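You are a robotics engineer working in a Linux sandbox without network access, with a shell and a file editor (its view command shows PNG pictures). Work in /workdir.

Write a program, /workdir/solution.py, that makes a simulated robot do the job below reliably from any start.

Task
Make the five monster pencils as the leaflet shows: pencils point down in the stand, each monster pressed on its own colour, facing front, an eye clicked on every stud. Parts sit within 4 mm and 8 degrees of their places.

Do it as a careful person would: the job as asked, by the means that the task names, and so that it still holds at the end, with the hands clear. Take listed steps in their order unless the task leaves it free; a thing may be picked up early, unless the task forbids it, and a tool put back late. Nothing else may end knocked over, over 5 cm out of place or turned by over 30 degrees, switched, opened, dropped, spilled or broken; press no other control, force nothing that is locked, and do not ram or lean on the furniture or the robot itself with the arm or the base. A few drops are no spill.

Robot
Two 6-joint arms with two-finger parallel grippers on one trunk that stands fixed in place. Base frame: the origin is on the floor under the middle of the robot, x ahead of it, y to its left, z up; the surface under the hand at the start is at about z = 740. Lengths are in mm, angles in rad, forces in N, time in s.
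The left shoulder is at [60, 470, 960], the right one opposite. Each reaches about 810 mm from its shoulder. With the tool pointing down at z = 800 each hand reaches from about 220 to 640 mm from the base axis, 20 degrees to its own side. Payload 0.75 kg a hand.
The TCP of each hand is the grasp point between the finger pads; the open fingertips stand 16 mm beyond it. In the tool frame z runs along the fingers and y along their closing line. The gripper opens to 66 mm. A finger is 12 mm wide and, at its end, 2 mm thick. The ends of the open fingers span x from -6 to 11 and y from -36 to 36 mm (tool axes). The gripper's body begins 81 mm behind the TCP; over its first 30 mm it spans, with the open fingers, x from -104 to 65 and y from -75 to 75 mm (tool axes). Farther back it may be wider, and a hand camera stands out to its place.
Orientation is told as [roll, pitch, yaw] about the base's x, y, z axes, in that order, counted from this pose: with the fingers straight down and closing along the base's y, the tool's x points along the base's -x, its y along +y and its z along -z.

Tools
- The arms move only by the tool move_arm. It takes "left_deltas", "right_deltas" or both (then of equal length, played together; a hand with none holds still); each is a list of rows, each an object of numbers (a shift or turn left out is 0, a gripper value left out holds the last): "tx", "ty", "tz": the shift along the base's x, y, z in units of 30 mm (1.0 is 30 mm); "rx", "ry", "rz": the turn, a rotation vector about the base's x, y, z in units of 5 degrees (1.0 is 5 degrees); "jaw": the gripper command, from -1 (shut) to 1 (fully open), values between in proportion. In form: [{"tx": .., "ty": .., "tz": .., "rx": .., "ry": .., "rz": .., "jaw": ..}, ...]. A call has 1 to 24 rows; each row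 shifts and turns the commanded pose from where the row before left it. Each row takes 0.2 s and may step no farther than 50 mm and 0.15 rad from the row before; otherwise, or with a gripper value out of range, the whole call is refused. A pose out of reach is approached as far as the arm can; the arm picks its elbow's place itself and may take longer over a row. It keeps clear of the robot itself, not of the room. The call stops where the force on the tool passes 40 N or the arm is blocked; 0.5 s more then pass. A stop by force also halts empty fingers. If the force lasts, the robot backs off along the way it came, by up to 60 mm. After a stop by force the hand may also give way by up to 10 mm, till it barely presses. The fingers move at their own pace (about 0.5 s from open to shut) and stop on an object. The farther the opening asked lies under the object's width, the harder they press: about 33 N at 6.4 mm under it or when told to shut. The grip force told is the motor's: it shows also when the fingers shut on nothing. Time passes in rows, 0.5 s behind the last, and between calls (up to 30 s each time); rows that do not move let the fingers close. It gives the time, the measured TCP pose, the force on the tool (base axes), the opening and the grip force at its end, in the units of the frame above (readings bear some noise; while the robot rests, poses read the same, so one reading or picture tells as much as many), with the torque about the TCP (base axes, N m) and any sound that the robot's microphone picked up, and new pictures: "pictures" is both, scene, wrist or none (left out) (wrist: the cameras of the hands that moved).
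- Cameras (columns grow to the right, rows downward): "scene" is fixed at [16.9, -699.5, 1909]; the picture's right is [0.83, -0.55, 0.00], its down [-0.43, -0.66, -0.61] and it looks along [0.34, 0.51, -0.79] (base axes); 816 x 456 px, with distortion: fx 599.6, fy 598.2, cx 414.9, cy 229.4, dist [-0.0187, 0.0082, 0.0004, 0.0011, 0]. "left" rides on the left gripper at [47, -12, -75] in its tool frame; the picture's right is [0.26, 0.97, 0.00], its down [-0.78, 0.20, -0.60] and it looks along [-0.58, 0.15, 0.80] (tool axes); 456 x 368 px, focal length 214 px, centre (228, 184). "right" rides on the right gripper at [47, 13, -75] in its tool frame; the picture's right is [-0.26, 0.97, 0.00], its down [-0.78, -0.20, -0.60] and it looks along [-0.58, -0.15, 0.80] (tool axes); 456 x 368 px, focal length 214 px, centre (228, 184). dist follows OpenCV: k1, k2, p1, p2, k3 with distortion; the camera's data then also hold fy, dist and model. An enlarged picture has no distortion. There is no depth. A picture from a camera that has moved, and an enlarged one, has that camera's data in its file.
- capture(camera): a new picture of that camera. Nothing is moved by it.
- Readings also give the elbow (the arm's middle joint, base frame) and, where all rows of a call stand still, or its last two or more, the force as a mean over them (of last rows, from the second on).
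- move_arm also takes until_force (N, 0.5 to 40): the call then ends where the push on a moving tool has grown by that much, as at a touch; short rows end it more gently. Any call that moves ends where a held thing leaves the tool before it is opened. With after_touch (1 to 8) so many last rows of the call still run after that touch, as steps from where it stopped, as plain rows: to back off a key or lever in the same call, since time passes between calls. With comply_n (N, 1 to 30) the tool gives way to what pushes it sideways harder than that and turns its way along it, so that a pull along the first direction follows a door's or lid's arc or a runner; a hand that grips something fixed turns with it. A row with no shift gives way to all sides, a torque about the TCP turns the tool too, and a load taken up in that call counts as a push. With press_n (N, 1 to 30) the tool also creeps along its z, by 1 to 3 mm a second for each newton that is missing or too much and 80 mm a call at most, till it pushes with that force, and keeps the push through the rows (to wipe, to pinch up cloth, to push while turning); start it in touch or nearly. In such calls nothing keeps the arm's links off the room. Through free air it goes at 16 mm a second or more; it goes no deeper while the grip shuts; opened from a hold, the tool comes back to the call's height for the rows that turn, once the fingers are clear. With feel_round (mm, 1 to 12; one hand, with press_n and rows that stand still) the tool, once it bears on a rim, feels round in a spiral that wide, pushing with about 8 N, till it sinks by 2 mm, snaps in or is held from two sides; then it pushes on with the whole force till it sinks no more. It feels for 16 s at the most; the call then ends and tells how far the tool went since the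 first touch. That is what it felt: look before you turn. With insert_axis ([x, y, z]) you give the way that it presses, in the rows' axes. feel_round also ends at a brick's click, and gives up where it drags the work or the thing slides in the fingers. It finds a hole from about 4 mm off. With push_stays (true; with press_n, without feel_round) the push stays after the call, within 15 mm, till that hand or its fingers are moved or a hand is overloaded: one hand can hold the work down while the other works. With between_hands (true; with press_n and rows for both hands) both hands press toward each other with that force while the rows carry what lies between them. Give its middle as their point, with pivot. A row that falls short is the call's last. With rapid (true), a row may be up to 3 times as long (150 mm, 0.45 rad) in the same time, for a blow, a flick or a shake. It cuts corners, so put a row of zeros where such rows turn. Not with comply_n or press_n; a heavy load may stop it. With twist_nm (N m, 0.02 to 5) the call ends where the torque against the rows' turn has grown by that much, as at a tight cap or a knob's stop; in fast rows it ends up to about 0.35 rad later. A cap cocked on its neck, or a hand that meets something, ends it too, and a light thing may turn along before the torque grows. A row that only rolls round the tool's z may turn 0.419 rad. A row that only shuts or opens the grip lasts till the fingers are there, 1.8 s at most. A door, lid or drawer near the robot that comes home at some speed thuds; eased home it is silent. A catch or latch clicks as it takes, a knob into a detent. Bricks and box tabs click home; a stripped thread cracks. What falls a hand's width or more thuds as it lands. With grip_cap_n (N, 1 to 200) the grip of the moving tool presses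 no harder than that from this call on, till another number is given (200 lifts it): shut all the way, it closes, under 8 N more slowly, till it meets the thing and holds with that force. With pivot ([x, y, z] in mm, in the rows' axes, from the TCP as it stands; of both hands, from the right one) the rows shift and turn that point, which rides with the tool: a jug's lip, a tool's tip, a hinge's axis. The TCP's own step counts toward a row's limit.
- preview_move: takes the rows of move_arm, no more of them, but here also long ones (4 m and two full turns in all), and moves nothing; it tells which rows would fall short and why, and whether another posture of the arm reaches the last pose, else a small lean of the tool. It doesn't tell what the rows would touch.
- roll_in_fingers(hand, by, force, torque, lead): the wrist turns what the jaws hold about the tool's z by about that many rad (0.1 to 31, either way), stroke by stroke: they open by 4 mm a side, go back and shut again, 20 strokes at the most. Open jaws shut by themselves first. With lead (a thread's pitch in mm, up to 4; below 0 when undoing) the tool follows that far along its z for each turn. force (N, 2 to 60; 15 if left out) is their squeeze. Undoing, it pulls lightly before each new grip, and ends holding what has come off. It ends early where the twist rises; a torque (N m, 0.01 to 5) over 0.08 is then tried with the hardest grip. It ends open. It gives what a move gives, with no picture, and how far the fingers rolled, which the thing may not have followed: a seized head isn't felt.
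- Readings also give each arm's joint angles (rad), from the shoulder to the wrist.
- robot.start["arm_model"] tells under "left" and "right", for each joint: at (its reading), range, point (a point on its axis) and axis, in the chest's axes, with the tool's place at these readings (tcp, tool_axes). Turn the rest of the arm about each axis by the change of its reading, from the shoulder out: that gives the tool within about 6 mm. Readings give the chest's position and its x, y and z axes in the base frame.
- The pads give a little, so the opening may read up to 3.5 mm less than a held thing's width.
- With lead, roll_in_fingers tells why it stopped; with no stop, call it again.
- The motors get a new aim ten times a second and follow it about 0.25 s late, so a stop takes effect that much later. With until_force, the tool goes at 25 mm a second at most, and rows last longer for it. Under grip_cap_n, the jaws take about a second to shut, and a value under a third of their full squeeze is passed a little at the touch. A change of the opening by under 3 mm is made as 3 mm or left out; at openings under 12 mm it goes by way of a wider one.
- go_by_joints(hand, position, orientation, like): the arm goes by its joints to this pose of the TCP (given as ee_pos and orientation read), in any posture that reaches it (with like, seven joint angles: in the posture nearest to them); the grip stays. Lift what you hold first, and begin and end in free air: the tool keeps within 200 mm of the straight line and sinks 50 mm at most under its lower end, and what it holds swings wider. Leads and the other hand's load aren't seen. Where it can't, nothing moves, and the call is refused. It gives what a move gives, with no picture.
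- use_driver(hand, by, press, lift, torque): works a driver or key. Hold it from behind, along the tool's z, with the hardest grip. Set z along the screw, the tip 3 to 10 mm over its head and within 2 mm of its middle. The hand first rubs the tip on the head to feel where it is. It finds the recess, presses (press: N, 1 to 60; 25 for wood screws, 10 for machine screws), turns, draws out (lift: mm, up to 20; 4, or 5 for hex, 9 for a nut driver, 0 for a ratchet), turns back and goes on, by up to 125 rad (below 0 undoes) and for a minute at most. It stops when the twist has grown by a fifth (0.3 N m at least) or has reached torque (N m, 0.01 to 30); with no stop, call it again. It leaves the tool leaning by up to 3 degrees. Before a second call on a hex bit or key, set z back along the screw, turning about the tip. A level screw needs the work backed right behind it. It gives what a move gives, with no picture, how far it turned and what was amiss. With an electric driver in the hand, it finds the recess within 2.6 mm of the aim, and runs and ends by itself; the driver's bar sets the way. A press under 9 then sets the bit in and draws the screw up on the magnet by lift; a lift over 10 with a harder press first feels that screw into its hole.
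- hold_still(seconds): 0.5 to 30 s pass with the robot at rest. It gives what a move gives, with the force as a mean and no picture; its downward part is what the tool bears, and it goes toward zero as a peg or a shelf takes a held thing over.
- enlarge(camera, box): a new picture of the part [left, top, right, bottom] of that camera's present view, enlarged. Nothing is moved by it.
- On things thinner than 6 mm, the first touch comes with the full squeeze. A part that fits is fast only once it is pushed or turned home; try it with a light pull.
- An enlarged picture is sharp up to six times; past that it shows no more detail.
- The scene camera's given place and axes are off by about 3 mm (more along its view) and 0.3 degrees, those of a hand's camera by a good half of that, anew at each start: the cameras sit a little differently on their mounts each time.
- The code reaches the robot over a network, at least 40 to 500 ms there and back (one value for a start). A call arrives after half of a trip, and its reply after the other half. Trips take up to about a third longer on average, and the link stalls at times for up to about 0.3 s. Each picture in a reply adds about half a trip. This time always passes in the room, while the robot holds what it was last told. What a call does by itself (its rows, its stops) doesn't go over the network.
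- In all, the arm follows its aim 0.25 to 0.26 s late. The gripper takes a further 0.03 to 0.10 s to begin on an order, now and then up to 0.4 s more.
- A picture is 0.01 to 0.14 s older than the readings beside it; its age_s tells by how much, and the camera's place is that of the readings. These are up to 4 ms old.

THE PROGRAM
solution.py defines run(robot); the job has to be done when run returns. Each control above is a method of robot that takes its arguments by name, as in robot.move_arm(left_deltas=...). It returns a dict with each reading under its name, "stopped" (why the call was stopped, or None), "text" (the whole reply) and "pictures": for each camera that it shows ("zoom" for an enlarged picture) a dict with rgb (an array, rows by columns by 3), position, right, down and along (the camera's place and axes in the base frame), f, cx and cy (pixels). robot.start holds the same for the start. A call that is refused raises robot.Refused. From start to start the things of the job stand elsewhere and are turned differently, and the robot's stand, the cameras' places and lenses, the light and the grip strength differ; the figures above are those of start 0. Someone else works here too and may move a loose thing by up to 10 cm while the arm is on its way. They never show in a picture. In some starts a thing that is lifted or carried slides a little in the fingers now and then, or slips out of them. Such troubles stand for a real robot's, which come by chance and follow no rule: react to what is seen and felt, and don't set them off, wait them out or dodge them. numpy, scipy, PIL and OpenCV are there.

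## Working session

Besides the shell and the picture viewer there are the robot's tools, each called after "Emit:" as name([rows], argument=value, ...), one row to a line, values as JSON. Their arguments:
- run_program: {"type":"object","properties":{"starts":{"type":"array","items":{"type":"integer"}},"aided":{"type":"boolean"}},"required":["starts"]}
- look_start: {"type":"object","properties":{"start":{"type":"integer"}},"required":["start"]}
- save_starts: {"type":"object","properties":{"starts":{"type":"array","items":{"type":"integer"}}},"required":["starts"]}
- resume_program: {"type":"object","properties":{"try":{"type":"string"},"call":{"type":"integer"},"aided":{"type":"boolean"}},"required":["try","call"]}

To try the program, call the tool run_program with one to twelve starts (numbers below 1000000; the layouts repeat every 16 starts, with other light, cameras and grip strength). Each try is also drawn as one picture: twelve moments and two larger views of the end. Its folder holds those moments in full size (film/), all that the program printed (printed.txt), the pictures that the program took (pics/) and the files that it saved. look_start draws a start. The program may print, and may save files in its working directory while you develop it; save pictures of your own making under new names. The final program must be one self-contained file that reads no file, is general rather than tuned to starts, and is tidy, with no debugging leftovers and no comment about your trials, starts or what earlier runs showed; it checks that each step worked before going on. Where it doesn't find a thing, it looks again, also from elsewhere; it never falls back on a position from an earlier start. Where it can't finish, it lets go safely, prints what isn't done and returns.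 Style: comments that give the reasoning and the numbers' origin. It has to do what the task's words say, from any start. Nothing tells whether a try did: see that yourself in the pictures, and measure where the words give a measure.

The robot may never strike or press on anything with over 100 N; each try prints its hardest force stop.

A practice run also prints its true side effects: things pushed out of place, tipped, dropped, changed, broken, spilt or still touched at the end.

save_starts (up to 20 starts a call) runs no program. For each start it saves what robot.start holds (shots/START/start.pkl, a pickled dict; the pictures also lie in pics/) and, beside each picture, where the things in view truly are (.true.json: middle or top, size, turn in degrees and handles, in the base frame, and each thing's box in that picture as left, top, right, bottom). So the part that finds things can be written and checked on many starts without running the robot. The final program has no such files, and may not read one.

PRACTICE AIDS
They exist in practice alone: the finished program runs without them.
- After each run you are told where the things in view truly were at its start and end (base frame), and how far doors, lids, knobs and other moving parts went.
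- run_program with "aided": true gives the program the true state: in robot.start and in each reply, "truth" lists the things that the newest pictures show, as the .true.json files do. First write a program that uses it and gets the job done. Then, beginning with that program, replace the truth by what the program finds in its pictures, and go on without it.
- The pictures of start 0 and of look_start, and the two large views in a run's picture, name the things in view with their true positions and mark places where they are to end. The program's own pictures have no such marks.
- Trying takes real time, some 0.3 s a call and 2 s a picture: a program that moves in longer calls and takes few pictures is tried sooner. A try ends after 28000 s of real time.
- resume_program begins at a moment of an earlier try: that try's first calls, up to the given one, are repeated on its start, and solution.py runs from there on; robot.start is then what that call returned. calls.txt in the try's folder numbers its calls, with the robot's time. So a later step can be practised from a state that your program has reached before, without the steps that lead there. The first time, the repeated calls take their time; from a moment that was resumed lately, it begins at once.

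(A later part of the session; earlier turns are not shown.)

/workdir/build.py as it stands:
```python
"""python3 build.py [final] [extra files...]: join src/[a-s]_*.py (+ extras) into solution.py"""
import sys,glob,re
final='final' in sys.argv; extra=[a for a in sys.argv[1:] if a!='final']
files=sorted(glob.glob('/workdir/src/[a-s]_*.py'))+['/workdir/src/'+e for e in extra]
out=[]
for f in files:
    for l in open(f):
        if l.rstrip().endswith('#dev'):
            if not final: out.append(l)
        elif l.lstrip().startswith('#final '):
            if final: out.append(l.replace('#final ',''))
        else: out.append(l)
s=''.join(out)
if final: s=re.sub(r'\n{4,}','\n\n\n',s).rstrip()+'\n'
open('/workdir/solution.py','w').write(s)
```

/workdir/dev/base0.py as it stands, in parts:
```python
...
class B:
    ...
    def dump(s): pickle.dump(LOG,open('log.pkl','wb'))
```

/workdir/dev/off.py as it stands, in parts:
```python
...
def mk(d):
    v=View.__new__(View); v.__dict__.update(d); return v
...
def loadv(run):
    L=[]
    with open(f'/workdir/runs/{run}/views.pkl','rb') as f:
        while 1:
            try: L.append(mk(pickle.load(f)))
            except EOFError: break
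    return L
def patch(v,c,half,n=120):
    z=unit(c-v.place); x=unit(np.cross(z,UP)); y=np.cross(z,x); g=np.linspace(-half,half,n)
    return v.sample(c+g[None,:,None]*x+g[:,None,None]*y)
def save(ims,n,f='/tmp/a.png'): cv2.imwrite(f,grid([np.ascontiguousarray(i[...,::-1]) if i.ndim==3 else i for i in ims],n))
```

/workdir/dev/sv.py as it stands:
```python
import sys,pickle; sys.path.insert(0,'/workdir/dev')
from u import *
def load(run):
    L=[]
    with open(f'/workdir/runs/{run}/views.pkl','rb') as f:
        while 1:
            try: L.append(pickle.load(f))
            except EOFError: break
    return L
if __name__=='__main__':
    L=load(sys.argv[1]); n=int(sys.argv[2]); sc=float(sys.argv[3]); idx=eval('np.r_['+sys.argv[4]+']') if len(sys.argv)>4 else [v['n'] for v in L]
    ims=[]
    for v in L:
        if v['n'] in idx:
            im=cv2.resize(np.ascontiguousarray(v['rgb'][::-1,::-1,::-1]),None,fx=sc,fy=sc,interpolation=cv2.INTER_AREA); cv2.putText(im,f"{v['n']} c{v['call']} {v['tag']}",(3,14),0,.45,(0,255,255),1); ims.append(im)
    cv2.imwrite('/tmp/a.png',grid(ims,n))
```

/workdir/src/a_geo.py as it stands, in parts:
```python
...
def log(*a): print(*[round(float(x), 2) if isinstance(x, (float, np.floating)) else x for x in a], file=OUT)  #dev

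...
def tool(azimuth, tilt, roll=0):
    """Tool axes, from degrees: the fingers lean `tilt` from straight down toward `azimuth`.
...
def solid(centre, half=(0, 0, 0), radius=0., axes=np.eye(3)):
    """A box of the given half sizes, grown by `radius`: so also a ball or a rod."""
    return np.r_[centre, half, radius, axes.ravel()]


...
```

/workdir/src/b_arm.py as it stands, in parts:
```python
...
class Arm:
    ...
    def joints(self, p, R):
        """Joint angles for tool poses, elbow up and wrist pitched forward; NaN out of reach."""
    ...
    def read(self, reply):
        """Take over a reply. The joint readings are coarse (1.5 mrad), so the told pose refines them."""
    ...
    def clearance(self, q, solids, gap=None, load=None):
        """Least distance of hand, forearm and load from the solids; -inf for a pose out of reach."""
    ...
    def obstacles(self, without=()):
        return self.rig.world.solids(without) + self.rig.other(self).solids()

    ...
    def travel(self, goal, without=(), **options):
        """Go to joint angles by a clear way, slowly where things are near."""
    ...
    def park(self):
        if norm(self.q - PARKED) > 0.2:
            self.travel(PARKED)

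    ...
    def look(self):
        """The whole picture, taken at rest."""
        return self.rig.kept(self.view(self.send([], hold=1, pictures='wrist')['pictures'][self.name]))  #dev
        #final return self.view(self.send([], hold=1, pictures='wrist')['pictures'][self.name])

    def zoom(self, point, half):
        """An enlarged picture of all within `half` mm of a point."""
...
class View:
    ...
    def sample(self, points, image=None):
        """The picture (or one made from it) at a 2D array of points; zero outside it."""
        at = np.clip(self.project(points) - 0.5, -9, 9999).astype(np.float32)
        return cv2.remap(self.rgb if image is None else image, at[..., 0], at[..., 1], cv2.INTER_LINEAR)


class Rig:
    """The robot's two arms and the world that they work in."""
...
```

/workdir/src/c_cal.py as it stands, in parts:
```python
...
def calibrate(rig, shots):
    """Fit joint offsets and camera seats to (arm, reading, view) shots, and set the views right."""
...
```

```bash
cd /workdir && cat dev/vis1.py; grep -n "def sink" -A32 dev/lib2.py
```

```text
def project(v,P):
    Y=(np.asarray(P,float)-v['c'])@v['R']; return v['f']*Y[...,:2]/Y[...,2:]+[v['cx'],v['cy']]
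def warp(v,P,U,V,res,ur,vr):
    u=np.arange(ur[0],ur[1],res); w=np.arange(vr[0],vr[1],res); X=P+u[None,:,None]*U+w[:,None,None]*V
    m=(project(v,X)-.5).astype(np.float32); return cv2.remap(v['rgb'],m[...,0],m[...,1],cv2.INTER_LINEAR,borderMode=cv2.BORDER_REPLICATE),u,w
def axes(v,P):
    d=(P-v['c'])*[1,1,0]; d/=np.linalg.norm(d); return d,np.cross(d,UP)
HUE=dict(red=358,orange=22,green=95,blue=218,purple=275); HW=dict(red=12,orange=12,green=45,blue=20,purple=25)
def tint(im,col):
    h=cv2.cvtColor(im.astype(np.float32)/255,cv2.COLOR_RGB2HSV); d=np.abs((h[...,0]-HUE[col]+180)%360-180)
    return np.clip(2-d/HW[col],0,1)*np.clip((h[...,1]-.25)/.2,0,1)
def pencil_top(v,P,col,dbg=None):
    d,s=axes(v,P); im,u,w=warp(v,P,s,UP,.15,(-16,16),(-16,10)); t=tint(im,col); f=cv2.GaussianBlur(im.astype(np.float32),(0,0),1)
    prof=t[w<-6].mean(0); k=np.convolve(prof,np.r_[-np.ones(12),np.ones(48),-np.ones(12)],'same').argmax()
    col_=t[:,k-15:k+16].mean(1); cs=np.cumsum(col_-.4); end=np.argmax(np.r_[np.maximum.accumulate(cs)-cs>2,True]); top=np.argmax(cs[:end])
    rows=np.arange(max(0,top-80),top-12); g=np.linalg.norm(np.gradient(f,axis=1),axis=2)[rows].mean(0)
    def edge(a,b):
        i=a+g[a:b].argmax(); j=np.arange(i-3,i+4); return (g[j]*u[j]).sum()/g[j].sum()
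    l,r=edge(k-33,k-18),edge(k+18,k+34); el=(P-v['c'])[2]/np.linalg.norm((P-v['c'])[:2])
    if dbg is not None:
        o=im.copy(); [cv2.line(o,(int((x+16)/.15),top),(int((x+16)/.15),top-20),(0,255,0)) for x in (l,r)]; dbg.append(o[::-1])
    return P+s*(l+r)/2+UP*(w[top]-3.7*abs(el)),r-l
def socket(v,P,col,dbg=None):
    d,s=axes(v,P); n=(P-v['c'])/np.linalg.norm(P-v['c']); up=np.cross(s,n); im,u,w=warp(v,P,s,up,.15,(-16,16),(-12,12)); V=im.max(2).astype(np.float32); t=tint(im,col)
    y,x=np.mgrid[-45:46,-45:46]*.15; r=np.hypot(x,y/abs(n[2])); inner=(r<3).astype(np.float32); ring=((r>4)&(r<6)).astype(np.float32)
    a,b=cv2.filter2D(V,-1,inner/inner.sum()),cv2.filter2D(V,-1,ring/ring.sum()); sc=(b-a)/(b+5)*cv2.filter2D(t,-1,ring/ring.sum())
    i,j=np.unravel_index(sc.argmax(),sc.shape); Y,X=np.mgrid[:V.shape[0],:V.shape[1]]; near=np.hypot(X-j,(Y-i)/abs(n[2]))*.15<4.8
    m=np.clip((b[i,j]*.6-cv2.GaussianBlur(V,(0,0),1))/(b[i,j]*.2),0,1)*near; j,i=(m*X).sum()/m.sum(),(m*Y).sum()/m.sum()
    if dbg is not None:
        o=im.copy(); cv2.ellipse(o,(int(j),int(i)),(24,int(24*abs(n[2]))),0,0,360,(0,255,0)); dbg.append(o[::-1])
    return P+s*(u[0]+j*.15)+up*(w[0]+i*.15),sc.max()
def meet(rays):
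    A=np.zeros((3,3)); b=np.zeros(3)
    for c,p in rays: d=(p-c)/np.linalg.norm(p-c); M=np.eye(3)-np.outer(d,d); A+=M; b+=M@c
    X=np.linalg.solve(A,b); return X,max(np.linalg.norm(np.cross(X-c,p-c))/np.linalg.norm(p-c) for c,p in rays)
40:def sink(a,rel,xy,mm,loaded,gain=.5):
41-    J=pjac(a,rel)[:3]; d=-COMP*J[2] if loaded else np.array([0,1.,0,0,0,0]); d=d/-(J[2]@d)*mm
42-    e=np.r_[xy-point(a,rel)[:2],0]*gain; I=[0,1,2]; d[I]+=np.linalg.solve(J[:,I],e)
43-    return a.send(a.dense([a.aim,a.aim+d],3),hold=2)
```

```bash
cd /workdir && cat > src/t_close.py <<'E'
class World:
    S=None
    def solids(self, without=()):
        return [solid([-285, 0, 333], (500, 1500, 500))]+(self.S or [solid([600, 0, 330], (400, 1500, 500))])

SURVEY = [(330, -290, 940, 0, 0, 0), (400, -330, 930, 40, 5, 0), (330, -80, 950, 0, 5, 0), (440, -130, 960, 40, -12, 0),
          (330, -300, 1050, 35, 30, 0), (500, -300, 940, 55, 50, 0), (500, -80, 1000, 5, 45, 0), (420, 30, 920, -10, 60, 0),
          (370, -170, 910, 10, 65, 0), (450, -150, 1000, 20, 45, 70), (470, -170, 990, 20, 45, -70), (520, 70, 960, 35, 55, 0)]
def run(robot):
    w=World(); rig = Rig(robot, w); shots = []; T={}
    for arm in rig.arms: arm.park()
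    for arm in rig.arms:
        for x, y, z, az, tilt, roll in SURVEY:
            q = arm.joints(np.array([x, y * arm.side + 40 * (1 - arm.side), z]), tool(az * arm.side, tilt, roll * arm.side))
            arm.travel(q, hold=1); v = arm.look(); shots.append((arm, arm.reading.copy(), v))
            for t in rig.truth: T[tuple(t['centre'])]=t
        arm.park()
    calibrate(rig,shots); pickle.dump([(a.name,v.__dict__) for a,_,v in shots],open('survey.pkl','wb')); L,R=rig.arms
    pickle.dump([(a.offset,a.mount) for a in rig.arms],open('cal.pkl','wb'))
    E,M,P=([(np.array(c,float),t['yaw']) for c,t in T.items() if k in t['name']] for k in ('eye','monster','class pencil'))
    d=np.array([P[0][0][0]-507,min(p[0][1] for p in P)-233,0]); st=np.array([525,20,777])+d
    w.S=[solid([600,0,252],(400,1500,500)),solid(st,(35,170,30))]+[solid(c,radius=12) for c,_ in E]+[solid(c,(0,0,20),25) for c,_ in M]+[solid(c,(90,20,8)) for c,_ in P]
    def go(a,c,az,tilt,back,half,tag):
        Rr=tool(az,tilt); q=a.joints(c-back*Rr[:,2],Rr)
        if a.clearance(q,a.obstacles())[0]<8: return log('skip',tag)
        a.travel(q,hold=1); rig.tag=tag+' %d %d %d'%tuple(c)
        a.zoom(c,half) if half else a.look()
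    for i,(c,y) in enumerate(E):
        go(R,c,[10,70,40][i%3],[35,45,20][i%3],50,26,'eye%d'%y)
        go(R,c,[60,20,80][i%3],[-15,-5,0][i%3],70,26,'eye%d'%y)
    for c,y in M:
        go(R,c,y+90+10,40,80,42,'mon%d'%y); go(R,c+[0,0,20],45,5,70,42,'mon%d'%y)
    go(R,st+[0,-66,28],30,10,120,0,'stand'); R.park()
    go(L,st+[0,66,28],-30,10,120,0,'stand')
    for c,y in P[:3]: go(L,c,0,-20,70,0,'pen')
    L.park()
E
python3 build.py t_close.py
```

```text
(no output)
```

Emit:
run_program(starts=[1,4,6,8,14,13], aided=true)

```text
start 1: the program ran to its end; ended at 477 s after 144 calls; force stops 0; side effects: none; picture: runs/021_start1/film.png
truly, at the start (base frame, mm): class pencil middle [457.0, 347.0, 767.0], turned -90.0 degrees; class pencil middle [457.0, 233.0, 767.0], turned -90.0 degrees; class pencil middle [457.0, 385.0, 767.0], turned -90.0 degrees; class pencil middle [457.0, 309.0, 767.0], turned -90.0 degrees; class pencil middle [457.0, 271.0, 767.0], turned -90.0 degrees; knitted monster middle [480.0, -242.0, 792.0], turned -81.0 degrees; snap-on eye middle [382.0, -120.0, 758.0], turned -65.0 degrees; knitted monster middle [565.0, -205.0, 792.0], turned -90.0 degrees; snap-on eye middle [382.0, -172.0, 758.0], turned -107.0 degrees; snap-on eye middle [382.0, -223.0, 758.0], turned -126.0 degrees; knitted monster middle [480.0, -317.0, 792.0], turned -93.0 degrees; snap-on eye middle [382.0, -276.0, 758.0], turned -97.0 degrees; snap-on eye middle [327.0, -145.0, 758.0], turned -126.0 degrees; knitted monster middle [565.0, -355.0, 792.0], turned -104.0 degrees; snap-on eye middle [327.0, -199.0, 758.0], turned -50.0 degrees; knitted monster middle [565.0, -280.0, 792.0], turned -85.0 degrees
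truly, at the end (base frame, mm): class pencil middle [457.0, 347.0, 767.0], turned -90.0 degrees; class pencil middle [457.0, 233.0, 767.0], turned -90.0 degrees; class pencil middle [457.0, 385.0, 767.0], turned -90.0 degrees; class pencil middle [457.0, 309.0, 767.0], turned -90.0 degrees; class pencil middle [457.0, 271.0, 767.0], turned -90.0 degrees; knitted monster middle [480.0, -242.0, 792.0], turned -81.0 degrees; snap-on eye middle [382.0, -120.0, 758.0], turned -65.0 degrees; knitted monster middle [565.0, -205.0, 792.0], turned -90.0 degrees; snap-on eye middle [382.0, -172.0, 758.0], turned -107.0 degrees; snap-on eye middle [382.0, -223.0, 758.0], turned -126.0 degrees; knitted monster middle [480.0, -317.0, 792.0], turned -93.0 degrees; snap-on eye middle [382.0, -276.0, 758.0], turned -97.0 degrees; snap-on eye middle [327.0, -145.0, 758.0], turned -126.0 degrees; knitted monster middle [565.0, -355.0, 792.0], turned -104.0 degrees; snap-on eye middle [327.0, -199.0, 758.0], turned -50.0 degrees; knitted monster middle [565.0, -280.0, 792.0], turned -85.0 degrees

start 4: the program ran to its end; ended at 481 s after 142 calls; force stops 0; side effects: none; picture: runs/021_start4/film.png
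truly, at the start (base frame, mm): class pencil middle [407.0, 497.0, 767.0], turned -90.0 degrees; class pencil middle [407.0, 383.0, 767.0], turned -90.0 degrees; class pencil middle [407.0, 535.0, 767.0], turned -90.0 degrees; class pencil middle [407.0, 459.0, 767.0], turned -90.0 degrees; class pencil middle [407.0, 421.0, 767.0], turned -90.0 degrees; knitted monster middle [430.0, -92.0, 792.0], turned -81.0 degrees; snap-on eye middle [332.0, 30.0, 758.0], turned -65.0 degrees; knitted monster middle [515.0, -55.0, 792.0], turned -90.0 degrees; snap-on eye middle [332.0, -22.0, 758.0], turned -107.0 degrees; snap-on eye middle [336.0, -62.0, 758.0], turned -25.0 degrees; knitted monster middle [430.0, -167.0, 792.0], turned -93.0 degrees; snap-on eye middle [348.0, -141.0, 758.0], turned 70.0 degrees; snap-on eye middle [277.0, 5.0, 758.0], turned -126.0 degrees; knitted monster middle [515.0, -205.0, 792.0], turned -104.0 degrees; snap-on eye middle [277.0, -49.0, 758.0], turned -50.0 degrees; knitted monster middle [515.0, -130.0, 792.0], turned -85.0 degrees
truly, at the end (base frame, mm): class pencil middle [407.0, 497.0, 767.0], turned -90.0 degrees; class pencil middle [407.0, 383.0, 767.0], turned -90.0 degrees; class pencil middle [407.0, 535.0, 767.0], turned -90.0 degrees; class pencil middle [407.0, 459.0, 767.0], turned -90.0 degrees; class pencil middle [407.0, 421.0, 767.0], turned -90.0 degrees; knitted monster middle [430.0, -92.0, 792.0], turned -81.0 degrees; snap-on eye middle [332.0, 30.0, 758.0], turned -65.0 degrees; knitted monster middle [515.0, -55.0, 792.0], turned -90.0 degrees; snap-on eye middle [332.0, -22.0, 758.0], turned -107.0 degrees; snap-on eye middle [336.0, -62.0, 758.0], turned -25.0 degrees; knitted monster middle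 [430.0, -167.0, 792.0], turned -93.0 degrees; snap-on eye middle [348.0, -141.0, 758.0], turned 70.0 degrees; snap-on eye middle [277.0, 5.0, 758.0], turned -126.0 degrees; knitted monster middle [515.0, -205.0, 792.0], turned -104.0 degrees; snap-on eye middle [277.0, -49.0, 758.0], turned -50.0 degrees; knitted monster middle [515.0, -130.0, 792.0], turned -85.0 degrees

start 6: the program ran to its end; ended at 444 s after 144 calls; force stops 0; side effects: none; picture: runs/021_start6/film.png
truly, at the start (base frame, mm): class pencil middle [457.0, 447.0, 767.0], turned -90.0 degrees; class pencil middle [457.0, 333.0, 767.0], turned -90.0 degrees; class pencil middle [457.0, 485.0, 767.0], turned -90.0 degrees; class pencil middle [457.0, 409.0, 767.0], turned -90.0 degrees; class pencil middle [457.0, 371.0, 767.0], turned -90.0 degrees; knitted monster middle [480.0, -142.0, 792.0], turned -81.0 degrees; snap-on eye middle [382.0, -20.0, 758.0], turned -65.0 degrees; knitted monster middle [565.0, -105.0, 792.0], turned -90.0 degrees; snap-on eye middle [371.0, -70.0, 758.0], turned 173.0 degrees; snap-on eye middle [382.0, -123.0, 758.0], turned -126.0 degrees; knitted monster middle [480.0, -217.0, 792.0], turned -93.0 degrees; snap-on eye middle [382.0, -176.0, 758.0], turned -97.0 degrees; snap-on eye middle [327.0, -45.0, 758.0], turned -126.0 degrees; knitted monster middle [565.0, -255.0, 792.0], turned -104.0 degrees; snap-on eye middle [327.0, -99.0, 758.0], turned -50.0 degrees; knitted monster middle [565.0, -180.0, 792.0], turned -85.0 degrees
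truly, at the end (base frame, mm): class pencil middle [457.0, 447.0, 767.0], turned -90.0 degrees; class pencil middle [457.0, 333.0, 767.0], turned -90.0 degrees; class pencil middle [457.0, 485.0, 767.0], turned -90.0 degrees; class pencil middle [457.0, 409.0, 767.0], turned -90.0 degrees; class pencil middle [457.0, 371.0, 767.0], turned -90.0 degrees; knitted monster middle [480.0, -142.0, 792.0], turned -81.0 degrees; snap-on eye middle [382.0, -20.0, 758.0], turned -65.0 degrees; knitted monster middle [565.0, -105.0, 792.0], turned -90.0 degrees; snap-on eye middle [371.0, -70.0, 758.0], turned 173.0 degrees; snap-on eye middle [382.0, -123.0, 758.0], turned -126.0 degrees; knitted monster middle [480.0, -217.0, 792.0], turned -93.0 degrees; snap-on eye middle [382.0, -176.0, 758.0], turned -97.0 degrees; snap-on eye middle [327.0, -45.0, 758.0], turned -126.0 degrees; knitted monster middle [565.0, -255.0, 792.0], turned -104.0 degrees; snap-on eye middle [327.0, -99.0, 758.0], turned -50.0 degrees; knitted monster middle [565.0, -180.0, 792.0], turned -85.0 degrees

start 8: the program ran to its end; ended at 603 s after 167 calls; force stops 0; side effects: none; picture: runs/021_start8/film.png
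truly, at the start (base frame, mm): class pencil middle [507.0, 347.0, 767.0], turned -90.0 degrees; class pencil middle [507.0, 233.0, 767.0], turned -90.0 degrees; class pencil middle [507.0, 385.0, 767.0], turned -90.0 degrees; class pencil middle [507.0, 309.0, 767.0], turned -90.0 degrees; class pencil middle [507.0, 271.0, 767.0], turned -90.0 degrees; knitted monster middle [530.0, -242.0, 792.0], turned -81.0 degrees; snap-on eye middle [443.0, -112.0, 758.0], turned -16.0 degrees; knitted monster middle [615.0, -205.0, 792.0], turned -90.0 degrees; snap-on eye middle [432.0, -172.0, 758.0], turned -107.0 degrees; snap-on eye middle [445.0, -237.0, 758.0], turned -149.0 degrees; knitted monster middle [530.0, -317.0, 792.0], turned -93.0 degrees; snap-on eye middle [432.0, -276.0, 758.0], turned -97.0 degrees; snap-on eye middle [377.0, -145.0, 758.0], turned -126.0 degrees; snap-on eye middle [377.0, -199.0, 758.0], turned -50.0 degrees; knitted monster middle [615.0, -280.0, 792.0], turned -85.0 degrees; snap-on eye middle [377.0, -250.0, 758.0], turned -111.0 degrees
truly, at the end (base frame, mm): class pencil middle [507.0, 347.0, 767.0], turned -90.0 degrees; class pencil middle [507.0, 233.0, 767.0], turned -90.0 degrees; class pencil middle [507.0, 385.0, 767.0], turned -90.0 degrees; class pencil middle [507.0, 309.0, 767.0], turned -90.0 degrees; class pencil middle [507.0, 271.0, 767.0], turned -90.0 degrees; knitted monster middle [530.0, -242.0, 792.0], turned -81.0 degrees; snap-on eye middle [443.0, -112.0, 758.0], turned -16.0 degrees; knitted monster middle [615.0, -205.0, 792.0], turned -90.0 degrees; snap-on eye middle [432.0, -172.0, 758.0], turned -107.0 degrees; snap-on eye middle [445.0, -237.0, 758.0], turned -149.0 degrees; knitted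 monster middle [530.0, -317.0, 792.0], turned -93.0 degrees; snap-on eye middle [432.0, -276.0, 758.0], turned -97.0 degrees; snap-on eye middle [377.0, -145.0, 758.0], turned -126.0 degrees; knitted monster middle [615.0, -355.0, 792.0], turned -104.0 degrees; snap-on eye middle [377.0, -199.0, 758.0], turned -50.0 degrees; knitted monster middle [615.0, -280.0, 792.0], turned -85.0 degrees

start 14: the program ran to its end; ended at 504 s after 150 calls; force stops 0; side effects: none; picture: runs/021_start14/film.png
truly, at the start (base frame, mm): class pencil middle [457.0, 447.0, 767.0], turned -90.0 degrees; class pencil middle [457.0, 333.0, 767.0], turned -90.0 degrees; class pencil middle [457.0, 485.0, 767.0], turned -90.0 degrees; class pencil middle [457.0, 409.0, 767.0], turned -90.0 degrees; class pencil middle [457.0, 371.0, 767.0], turned -90.0 degrees; knitted monster middle [480.0, -142.0, 792.0], turned -81.0 degrees; snap-on eye middle [367.0, -6.0, 758.0], turned 114.0 degrees; knitted monster middle [565.0, -105.0, 792.0], turned -90.0 degrees; snap-on eye middle [382.0, -72.0, 758.0], turned -107.0 degrees; snap-on eye middle [382.0, -123.0, 758.0], turned -126.0 degrees; knitted monster middle [480.0, -217.0, 792.0], turned -93.0 degrees; snap-on eye middle [382.0, -176.0, 758.0], turned -97.0 degrees; snap-on eye middle [327.0, -45.0, 758.0], turned -126.0 degrees; knitted monster middle [565.0, -255.0, 792.0], turned -104.0 degrees; snap-on eye middle [327.0, -99.0, 758.0], turned -50.0 degrees; knitted monster middle [565.0, -180.0, 792.0], turned -85.0 degrees
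truly, at the end (base frame, mm): class pencil middle [457.0, 447.0, 767.0], turned -90.0 degrees; class pencil middle [457.0, 333.0, 767.0], turned -90.0 degrees; class pencil middle [457.0, 485.0, 767.0], turned -90.0 degrees; class pencil middle [457.0, 409.0, 767.0], turned -90.0 degrees; class pencil middle [457.0, 371.0, 767.0], turned -90.0 degrees; knitted monster middle [480.0, -142.0, 792.0], turned -81.0 degrees; snap-on eye middle [367.0, -6.0, 758.0], turned 114.0 degrees; knitted monster middle [565.0, -105.0, 792.0], turned -90.0 degrees; snap-on eye middle [382.0, -72.0, 758.0], turned -107.0 degrees; snap-on eye middle [382.0, -123.0, 758.0], turned -126.0 degrees; knitted monster middle [480.0, -217.0, 792.0], turned -93.0 degrees; snap-on eye middle [382.0, -176.0, 758.0], turned -97.0 degrees; snap-on eye middle [327.0, -45.0, 758.0], turned -126.0 degrees; knitted monster middle [565.0, -255.0, 792.0], turned -104.0 degrees; snap-on eye middle [327.0, -99.0, 758.0], turned -50.0 degrees; knitted monster middle [565.0, -180.0, 792.0], turned -85.0 degrees

start 13: the program ran to its end; ended at 484 s after 146 calls; force stops 0; side effects: none; picture: runs/021_start13/film.png
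truly, at the start (base frame, mm): class pencil middle [507.0, 447.0, 767.0], turned -90.0 degrees; class pencil middle [507.0, 333.0, 767.0], turned -90.0 degrees; class pencil middle [507.0, 485.0, 767.0], turned -90.0 degrees; class pencil middle [507.0, 409.0, 767.0], turned -90.0 degrees; class pencil middle [507.0, 371.0, 767.0], turned -90.0 degrees; knitted monster middle [530.0, -142.0, 792.0], turned -81.0 degrees; snap-on eye middle [432.0, -20.0, 758.0], turned -65.0 degrees; knitted monster middle [615.0, -105.0, 792.0], turned -90.0 degrees; snap-on eye middle [432.0, -72.0, 758.0], turned -107.0 degrees; snap-on eye middle [432.0, -123.0, 758.0], turned -126.0 degrees; knitted monster middle [530.0, -217.0, 792.0], turned -93.0 degrees; snap-on eye middle [432.0, -176.0, 758.0], turned -97.0 degrees; snap-on eye middle [377.0, -45.0, 758.0], turned -126.0 degrees; knitted monster middle [615.0, -255.0, 792.0], turned -104.0 degrees; snap-on eye middle [385.0, -85.0, 758.0], turned 86.0 degrees; knitted monster middle [615.0, -180.0, 792.0], turned -85.0 degrees
truly, at the end (base frame, mm): class pencil middle [507.0, 447.0, 767.0], turned -90.0 degrees; class pencil middle [507.0, 333.0, 767.0], turned -90.0 degrees; class pencil middle [507.0, 485.0, 767.0], turned -90.0 degrees; class pencil middle [507.0, 409.0, 767.0], turned -90.0 degrees; class pencil middle [507.0, 371.0, 767.0], turned -90.0 degrees; knitted monster middle [530.0, -142.0, 792.0], turned -81.0 degrees; snap-on eye middle [432.0, -20.0, 758.0], turned -65.0 degrees; knitted monster middle [615.0, -105.0, 792.0], turned -90.0 degrees; snap-on eye middle [432.0, -72.0, 758.0], turned -107.0 degrees; snap-on eye middle [432.0, -123.0, 758.0], turned -126.0 degrees; knitted monster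 middle [530.0, -217.0, 792.0], turned -93.0 degrees; snap-on eye middle [432.0, -176.0, 758.0], turned -97.0 degrees; snap-on eye middle [377.0, -45.0, 758.0], turned -126.0 degrees; knitted monster middle [615.0, -255.0, 792.0], turned -104.0 degrees; snap-on eye middle [385.0, -85.0, 758.0], turned 86.0 degrees; knitted monster middle [615.0, -180.0, 792.0], turned -85.0 degrees
```

```bash
cd /workdir; grep -h -A2 calibrated runs/021_*/o.txt | cut -c1-150; python3 dev/sv.py 021_start8 7 .5 25:70
```

```text
calibrated 2866 0.68 0.2 [ 28  40 135  52  91  69 168 209 129 162 124  39   5  53  49   9  73  57  82  81  41  66  70 129]
  left [ 13.7  -0.5   2.7 -26.7  -4.4   5.2] [ 46.7 -12.9 -72.2] [ 0.5 -1.3  0. ] doubt [0.6 1.  0.6 0.2 0.3 2.1] [0.4 0.5 0.5]
  right [-12.4  -0.4  -2.1  25.4  27.2 -20.2] [ 44.3  12.8 -74.7] [ 0.8 -2.8 -0.2] doubt [0.5 0.9 0.9 0.3 0.4 2.1] [0.5 0.7 0.7]
--
calibrated 3619 0.68 0.22 [ 34 105 102  33 152 110 214 171 136 183 156  66  10  53  92  18  61  46 162 120  80 148  93 105]
  left [  4.9  -0.8  -5.6   2.5 -11.6  19.2] [ 45.6 -13.2 -75.7] [ 0.9 -0.6 -0. ] doubt [0.5 0.9 0.7 0.2 0.3 2.1] [0.4 0.5 0.6]
  right [  0.6  -1.7  -3.2 -19.4  17.6  28.7] [ 46.3  13.2 -73.3] [ 2.  -1.4  0.1] doubt [0.5 0.8 0.8 0.3 0.3 2.1] [0.4 0.6 0.6]
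--
calibrated 2631 0.68 0.19 [  7  34  87  37  76  37 126 126  74 119  71  77  12  41  75  27  77  48 132 113  67 154  70  99]
  left [ 6.7  2.8 -5.8 -0.1 -8.4  0.9] [ 46.2 -13.5 -74. ] [ 0.6 -1.   0.1] doubt [0.5 1.  0.8 0.3 0.3 2.1] [0.4 0.6 0.6]
  right [ -3.9   0.4  -0.1  -7.1  18.5 -29.4] [ 49.   13.5 -75.5] [ 0.6 -1.4 -0.2] doubt [0.5 0.9 0.7 0.3 0.4 2.1] [0.4 0.6 0.6]
--
calibrated 2352 0.67 0.21 [ 25  56  72  30  81  41 137 123  87  99  87  22   0  47  96  20  57  33  90  72  31  84  60 121]
  left [-15.2  -2.8  -3.5  31.1  10.   19.2] [ 46.8 -14.3 -73.4] [-1.1 -0.  -0. ] doubt [0.7 1.1 0.7 0.2 0.4 2.1] [0.4 0.5 0.6]
  right [  3.4  -3.9   1.9   0.6 -18.3 -31.1] [ 47.6  11.1 -74.1] [-0.2 -0.7 -0.1] doubt [0.5 1.  1.  0.3 0.4 2.1] [0.5 0.7 0.8]
--
calibrated 3180 0.72 0.19 [  6  66  63  62  83  79 153 108  85  87  96 145  63  57 173  47  78  61 204 163 131 154  70  66]
  left [-6.8 -0.   0.9 11.1 19.9 20.5] [ 48.6 -12.8 -76.7] [ 0.6  0.1 -0.1] doubt [0.4 0.8 0.7 0.2 0.3 2.1] [0.4 0.5 0.5]
  right [ 12.4   0.5   1.7 -25.5  -3.4 -68.7] [ 43.9  10.9 -69.9] [-0.5  0.1 -0.4] doubt [0.4 0.7 0.6 0.2 0.3 2. ] [0.3 0.5 0.5]
--
calibrated 2746 0.69 0.21 [  8  48  45  34  95  62 126 114  73  94  70  88  38  82 138  20  75  25 181 119  86 163  57  60]
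  left [ -8.   -0.3   2.2  12.4  12.7 -19.1] [ 47.9 -11.1 -74.4] [-1.4 -2.2 -0. ] doubt [0.5 1.  0.9 0.3 0.3 2.1] [0.5 0.6 0.7]
  right [ 21.2   5.1  -3.2 -48.   -8.3  23.1] [ 47.2  12.7 -76.7] [-0.6  0.2  0.1] doubt [0.6 0.9 0.7 0.3 0.4 2.1] [0.4 0.6 0.6]
```

View /tmp/a.png

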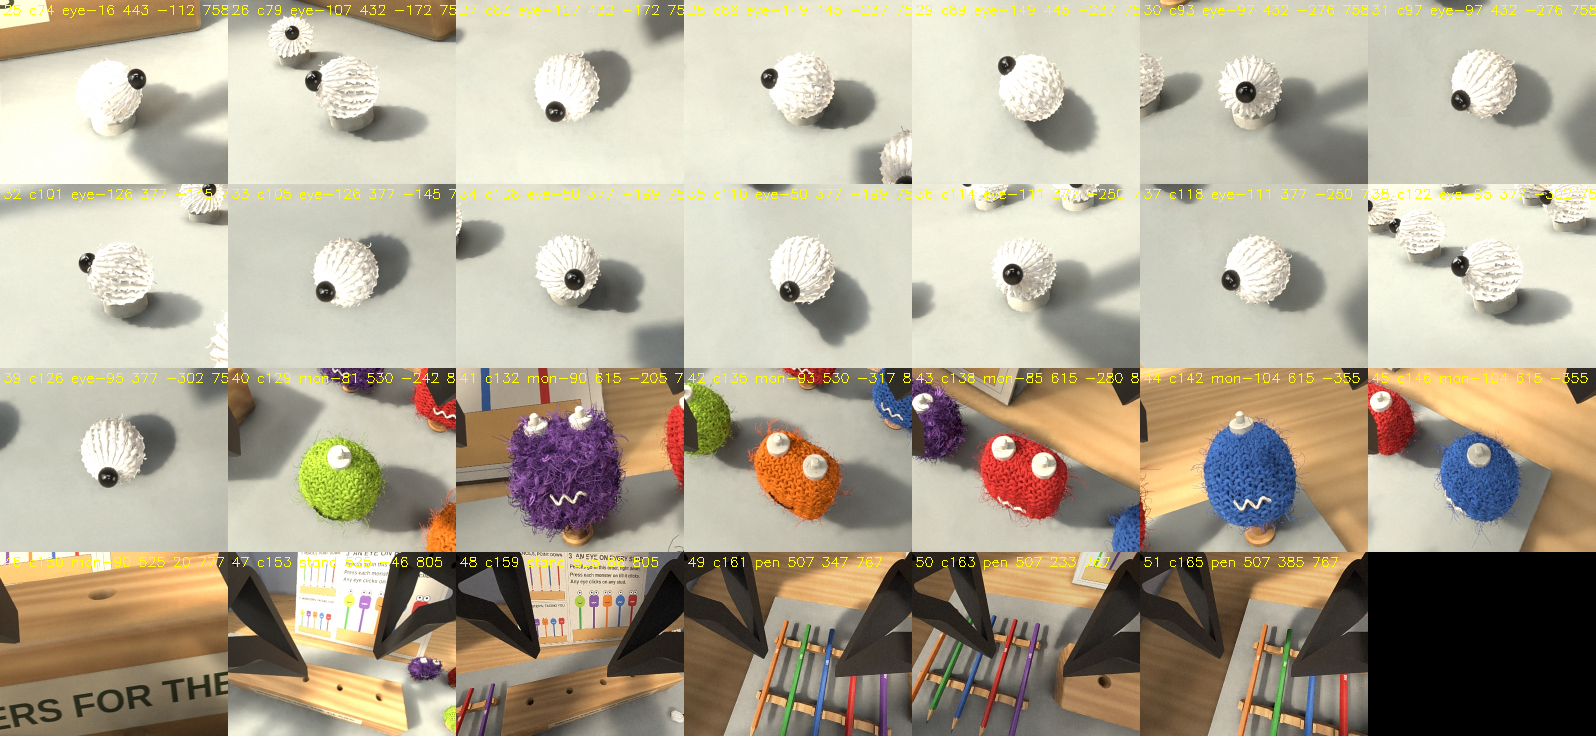

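```bash
cd /workdir && cat > /tmp/t.py <<'E'
exec(open('/workdir/dev/off.py').read())
ims=[]
for n in (1,4,6,8,13,14):
    V=[v for v in loadv(f'021_start{n}') if v.tag.startswith('eye')]
    for v in V[:3]+V[-4:]:
        c=np.array([float(x) for x in v.tag.split()[1:]]); ims.append(patch(v,c,18,216))
save(ims,7)
E
python3 /tmp/t.py
```

```text
(no output)
```

View /tmp/a.png

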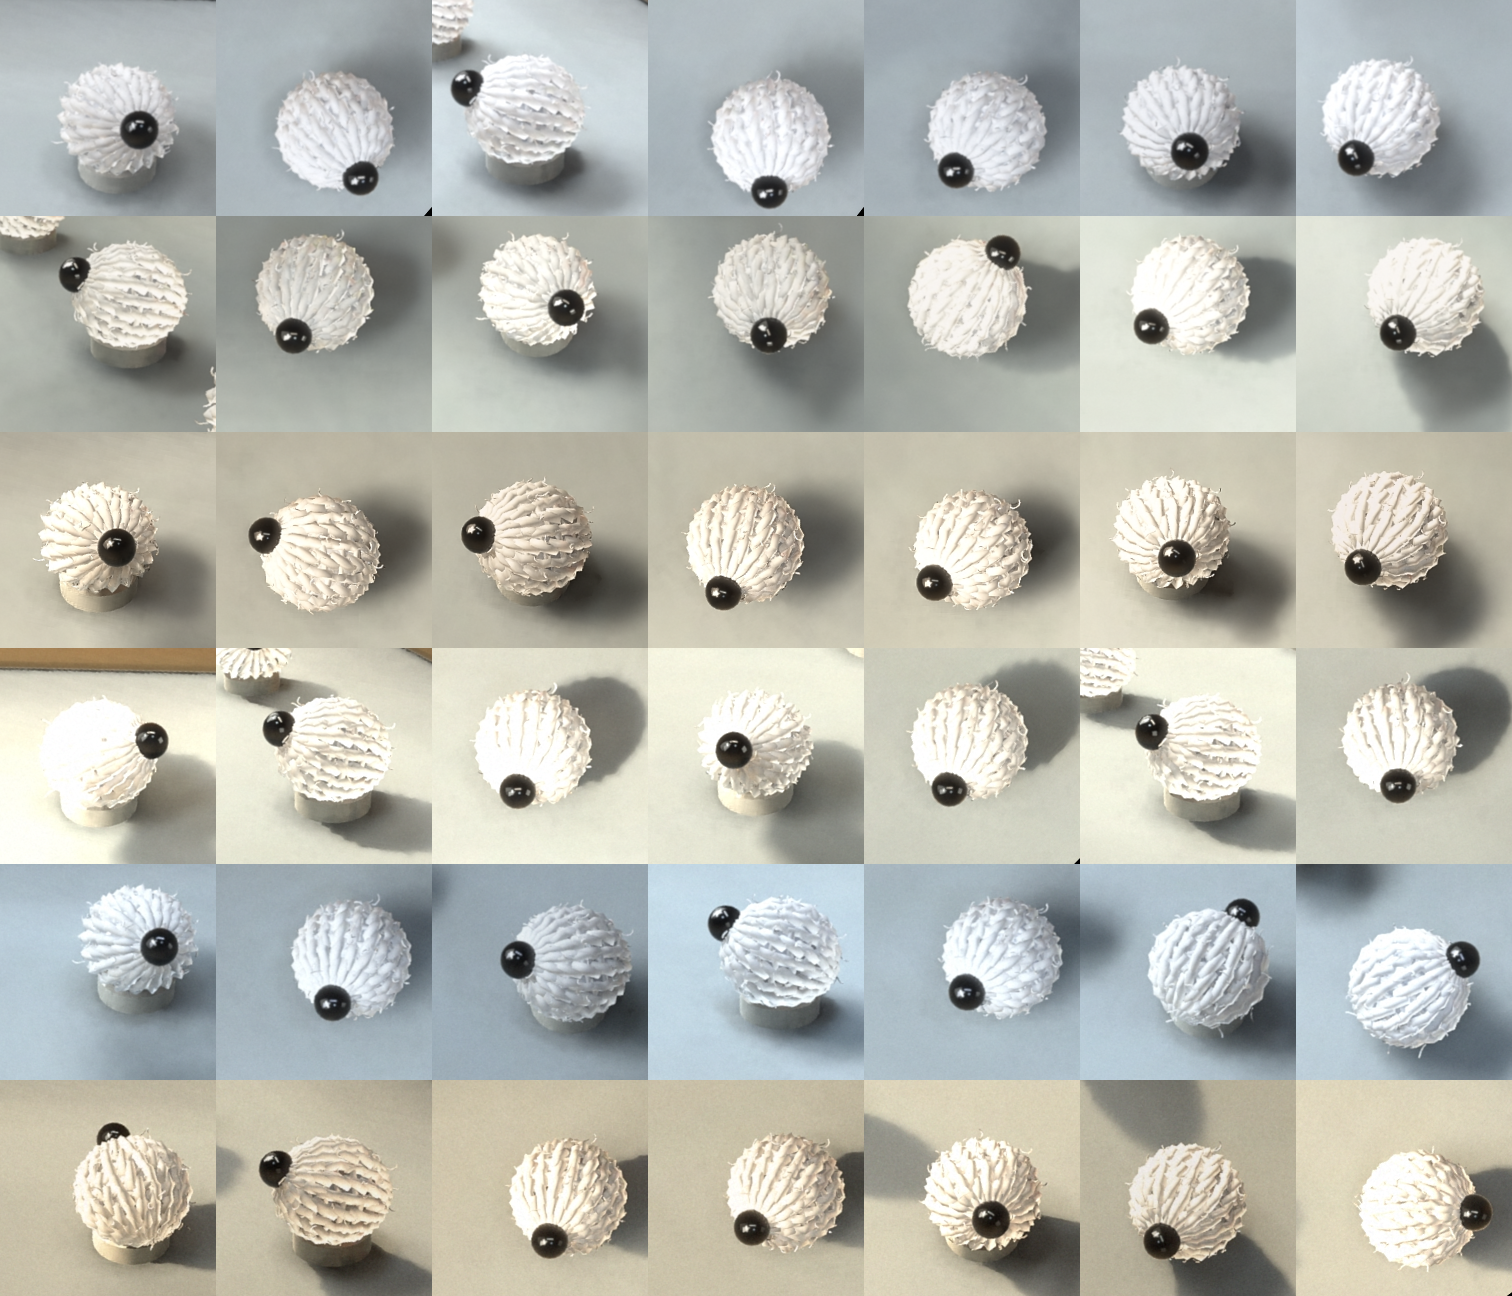

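```bash
cd /workdir && cat > /tmp/t.py <<'E'
exec(open('/workdir/dev/off.py').read())
ims=[]
for n in (1,6,13,14):
    V=[v for v in loadv(f'021_start{n}') if v.tag.startswith('mon') and not v.tag.endswith(('777','797'))]
    for v in V[:6]:
        c=np.array([float(x) for x in v.tag.split()[1:]]); c[2]=796; ims.append(patch(v,c,36,288))
save(ims,6)
print([t for t in V[0].truth if 'eye' not in t['name']][-3:]); print({t['name'] for v in loadv('021_start8') for t in v.truth})
E
python3 /tmp/t.py
```

```text
[{'name': 'knitted monster', 'centre': [480.0, -217.0, 792.0], 'size': [46.0, 32.0, 54.0], 'yaw': -93.0, 'tilt': 0, 'foot_top_z': [765.0, 819.0]}, {'name': 'knitted monster', 'centre': [565.0, -255.0, 792.0], 'size': [45.0, 39.0, 54.0], 'yaw': -104.0, 'tilt': 0, 'foot_top_z': [765.0, 819.0]}, {'name': 'knitted monster', 'centre': [565.0, -180.0, 792.0], 'size': [46.0, 32.0, 55.0], 'yaw': -85.0, 'tilt': 0, 'foot_top_z': [765.0, 819.0]}]
{'class pencil', 'snap-on eye', 'knitted monster', 'monster pencil stand'}
```

View /tmp/a.png

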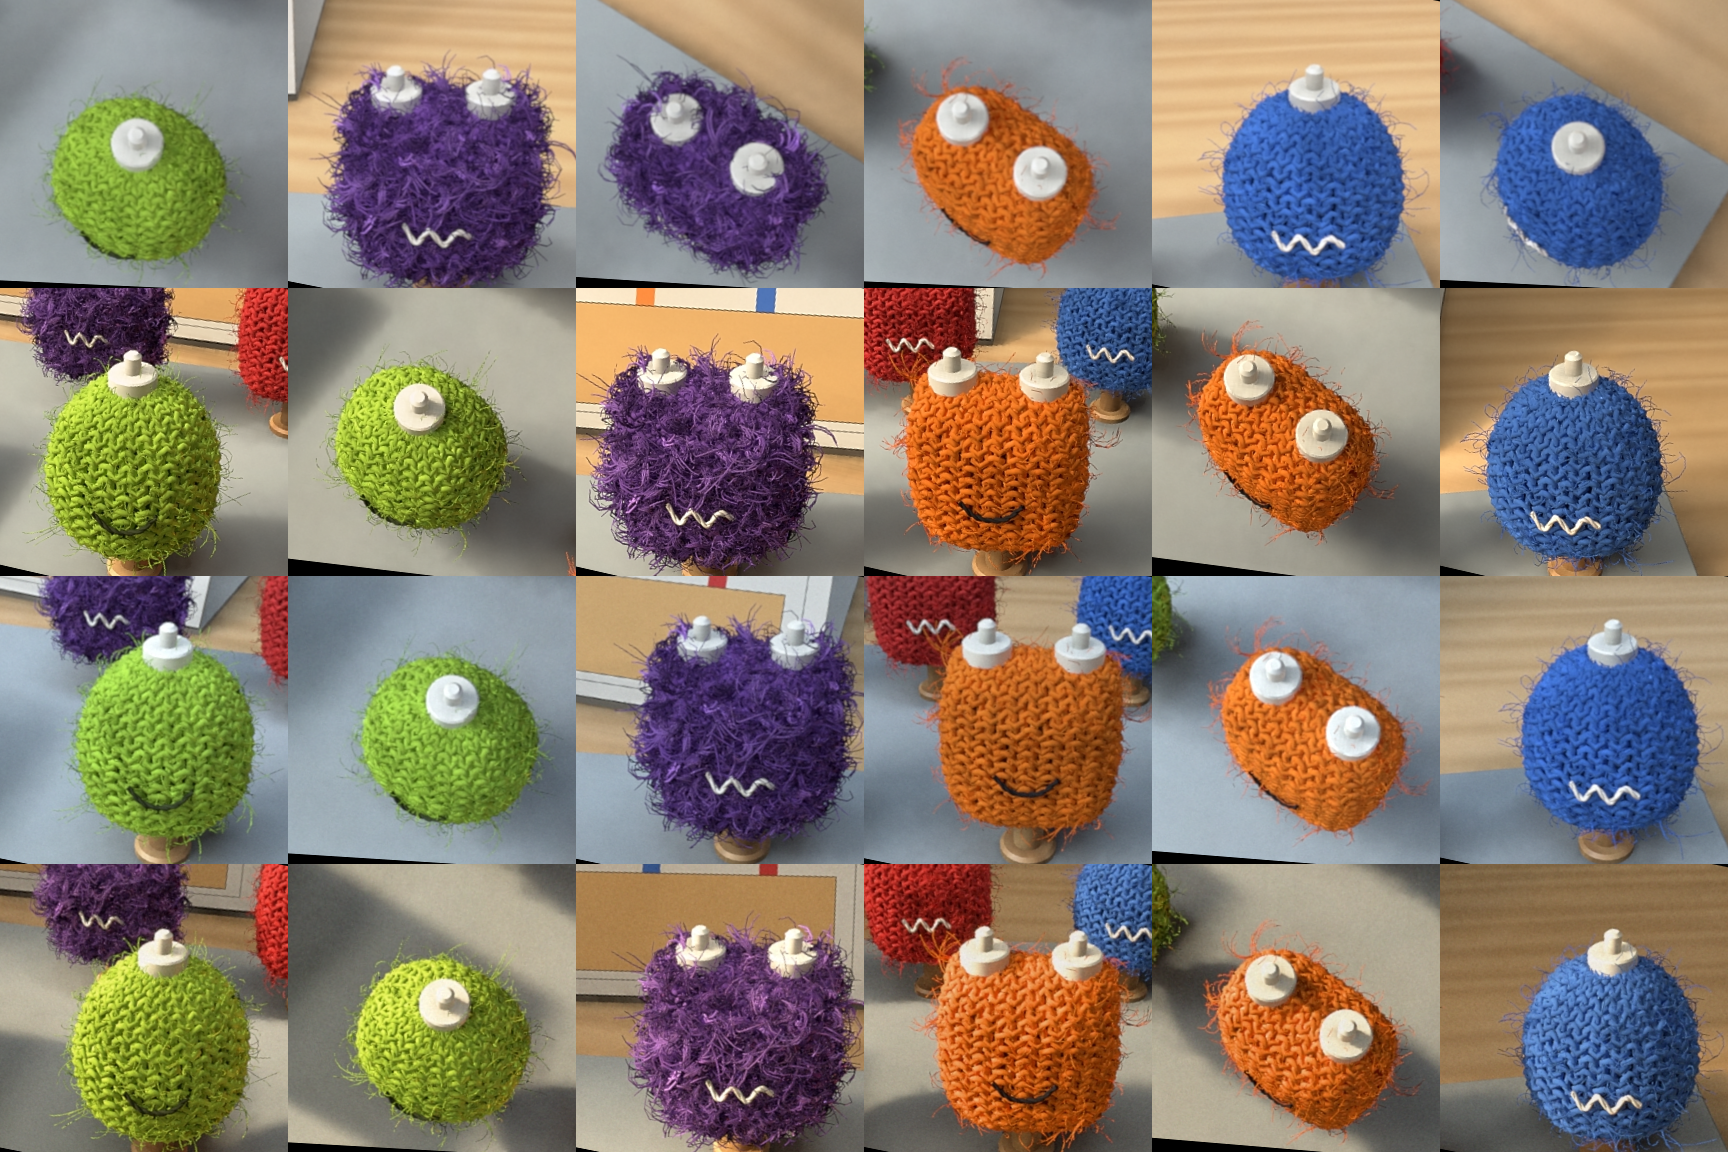

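```bash
cd /workdir && cat >> dev/off.py <<'E'
def survey_views(run): return [mk({**d,'arm':n}) for n,d in pickle.load(open(f'/workdir/runs/{run}/survey.pkl','rb'))]
SHIFT={0:(0,0),8:(0,0),10:(0,0),12:(0,0),1:(-50,0),3:(-50,0),2:(-50,50),4:(-100,150),5:(0,50),6:(-50,100),14:(-50,100),7:(-100,0),9:(-100,0),11:(0,100),13:(0,100),15:(-100,100)}
TP=dict(purple=233,red=271,blue=309,green=347,orange=385); TM=dict(green=(530,-242,-81),orange=(530,-317,-93),purple=(615,-205,-90),red=(615,-280,-85),blue=(615,-355,-104))
E
cat > /tmp/t.py <<'E'
exec(open('/workdir/dev/off.py').read())
np.set_printoptions(precision=0)
def hs(px):
    h=cv2.cvtColor(px[None].astype(np.float32)/255,cv2.COLOR_RGB2HSV)[0]; h[:,0]=(h[:,0]+30)%360-30; return h*[1,100,100]
ims=[]
for n in (1,4,6,8,13,14):
    V=survey_views(f'021_start{n}'); d=np.r_[SHIFT[n],0]; row=[]
    for c,y in TP.items():
        g=np.array([[ (x,y+j,767) for x in range(480,540,4)] for j in range(-10,11)])+d; P=[]
        for k in (1,3):
            h=hs(V[k].sample(g).reshape(-1,3)); h=h[h[:,2]>25]
            if len(h): P.append(np.median(h[h[:,1]>=np.percentile(h[:,1],85)],0))
        row.append(P[-1])
    print(n,'pen',*row)
    print(n,'mon',*[np.median(hs(patch(V[15 if c in('green','orange') else 12],np.array([*TM[c][:2],790])+d,10,20).reshape(-1,3)),0) for c in TP])
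    print(n,'oth',*[np.median(hs(patch(V[k],np.array(p)+d,10,20).reshape(-1,3)),0) for k,p in ((15,(525,-13,805)),(3,(525,120,805)),(15,(455,-40,749)),(3,(400,250,749)),(3,(680,250,740)),(13,(560,-440,740)))])
    g=np.stack(np.meshgrid(np.arange(760,200,-2.),np.arange(640,-460,-2.),[767.],indexing='ij'),-1)[:,:,0]
    S=np.array([V[k].sample(g) for k in (0,1,2,3,4,12,13,14,15,16,9,10,21,22)]).astype(np.float32); S[S.max(3)<60]=np.nan
    ims.append(np.nan_to_num(np.nanmedian(S,0)).astype(np.uint8))
save(ims,3)
E
python3 -W ignore /tmp/t.py | cat
```

```text
1 pen [267.  46.  50.] [ 2. 67. 61.] [219.  64.  49.] [123.  54.  47.] [25. 79. 74.]
1 mon [269.  50.  49.] [ 0. 72. 75.] [220.  66.  81.] [78. 63. 85.] [25. 67. 96.]
1 oth [ 42.  31. 100.] [36. 41. 91.] [28. 20. 27.] [175.   7.  69.] [36. 33. 69.] [36. 36. 93.]
4 pen [299.  45.  37.] [ 5. 79. 52.] [219.  55.  42.] [114.  57.  55.] [25. 80. 70.]
4 mon [30. 31. 19.] [45.  7. 22.] [218.  61.  64.] [75. 67. 82.] [27. 65. 99.]
4 oth [30. 30. 18.] [ 36.  47. 100.] [34. 21. 26.] [0. 0. 0.] [32. 48. 61.] [46. 32. 97.]
6 pen [283.  41.  76.] [ 4. 70. 76.] [219.  57.  65.] [114.  56.  52.] [25. 82. 78.]
6 mon [27. 45. 16.] [ 3. 78. 66.] [218.  60.  53.] [71. 64. 83.] [25. 81. 94.]
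6 oth [33. 44. 99.] [ 55.  32. 100.] [28. 30. 18.] [0. 0. 0.] [32. 30. 18.] [32. 47. 93.]
8 pen [280.  47.  36.] [ 4. 76. 64.] [218.  59.  62.] [113.  57.  44.] [24. 81. 58.]
8 mon [285.  43.  55.] [ 3. 75. 96.] [218.  60.  75.] [74. 69. 72.] [29. 76. 99.]
8 oth [ 40.  45. 100.] [31. 50. 69.] [33. 28. 30.] [60.  4. 41.] [25. 30. 16.] [33. 45. 87.]
13 pen [263.  53.  69.] [ 0. 70. 64.] [221.  70.  69.] [129.  55.  53.] [25. 72. 88.]
13 mon [210.   8.  31.] [-1. 65. 52.] [220.  70.  72.] [82. 63. 81.] [26. 73. 80.]
13 oth [30. 10. 19.] [35. 36. 99.] [204.   7.  16.] [186.   8. 100.] [240.   4.  16.] [35. 30. 89.]
14 pen [287.  48.  37.] [ 4. 80. 49.] [218.  61.  43.] [113.  58.  38.] [24. 85. 72.]
14 mon [39. 19. 28.] [ 3. 77. 84.] [217.  55.  81.] [65. 56. 91.] [26. 52. 95.]
14 oth [30. 21. 13.] [ 51.  37. 100.] [26. 36. 16.] [0. 0. 0.] [33. 45. 67.] [39. 44. 99.]
```

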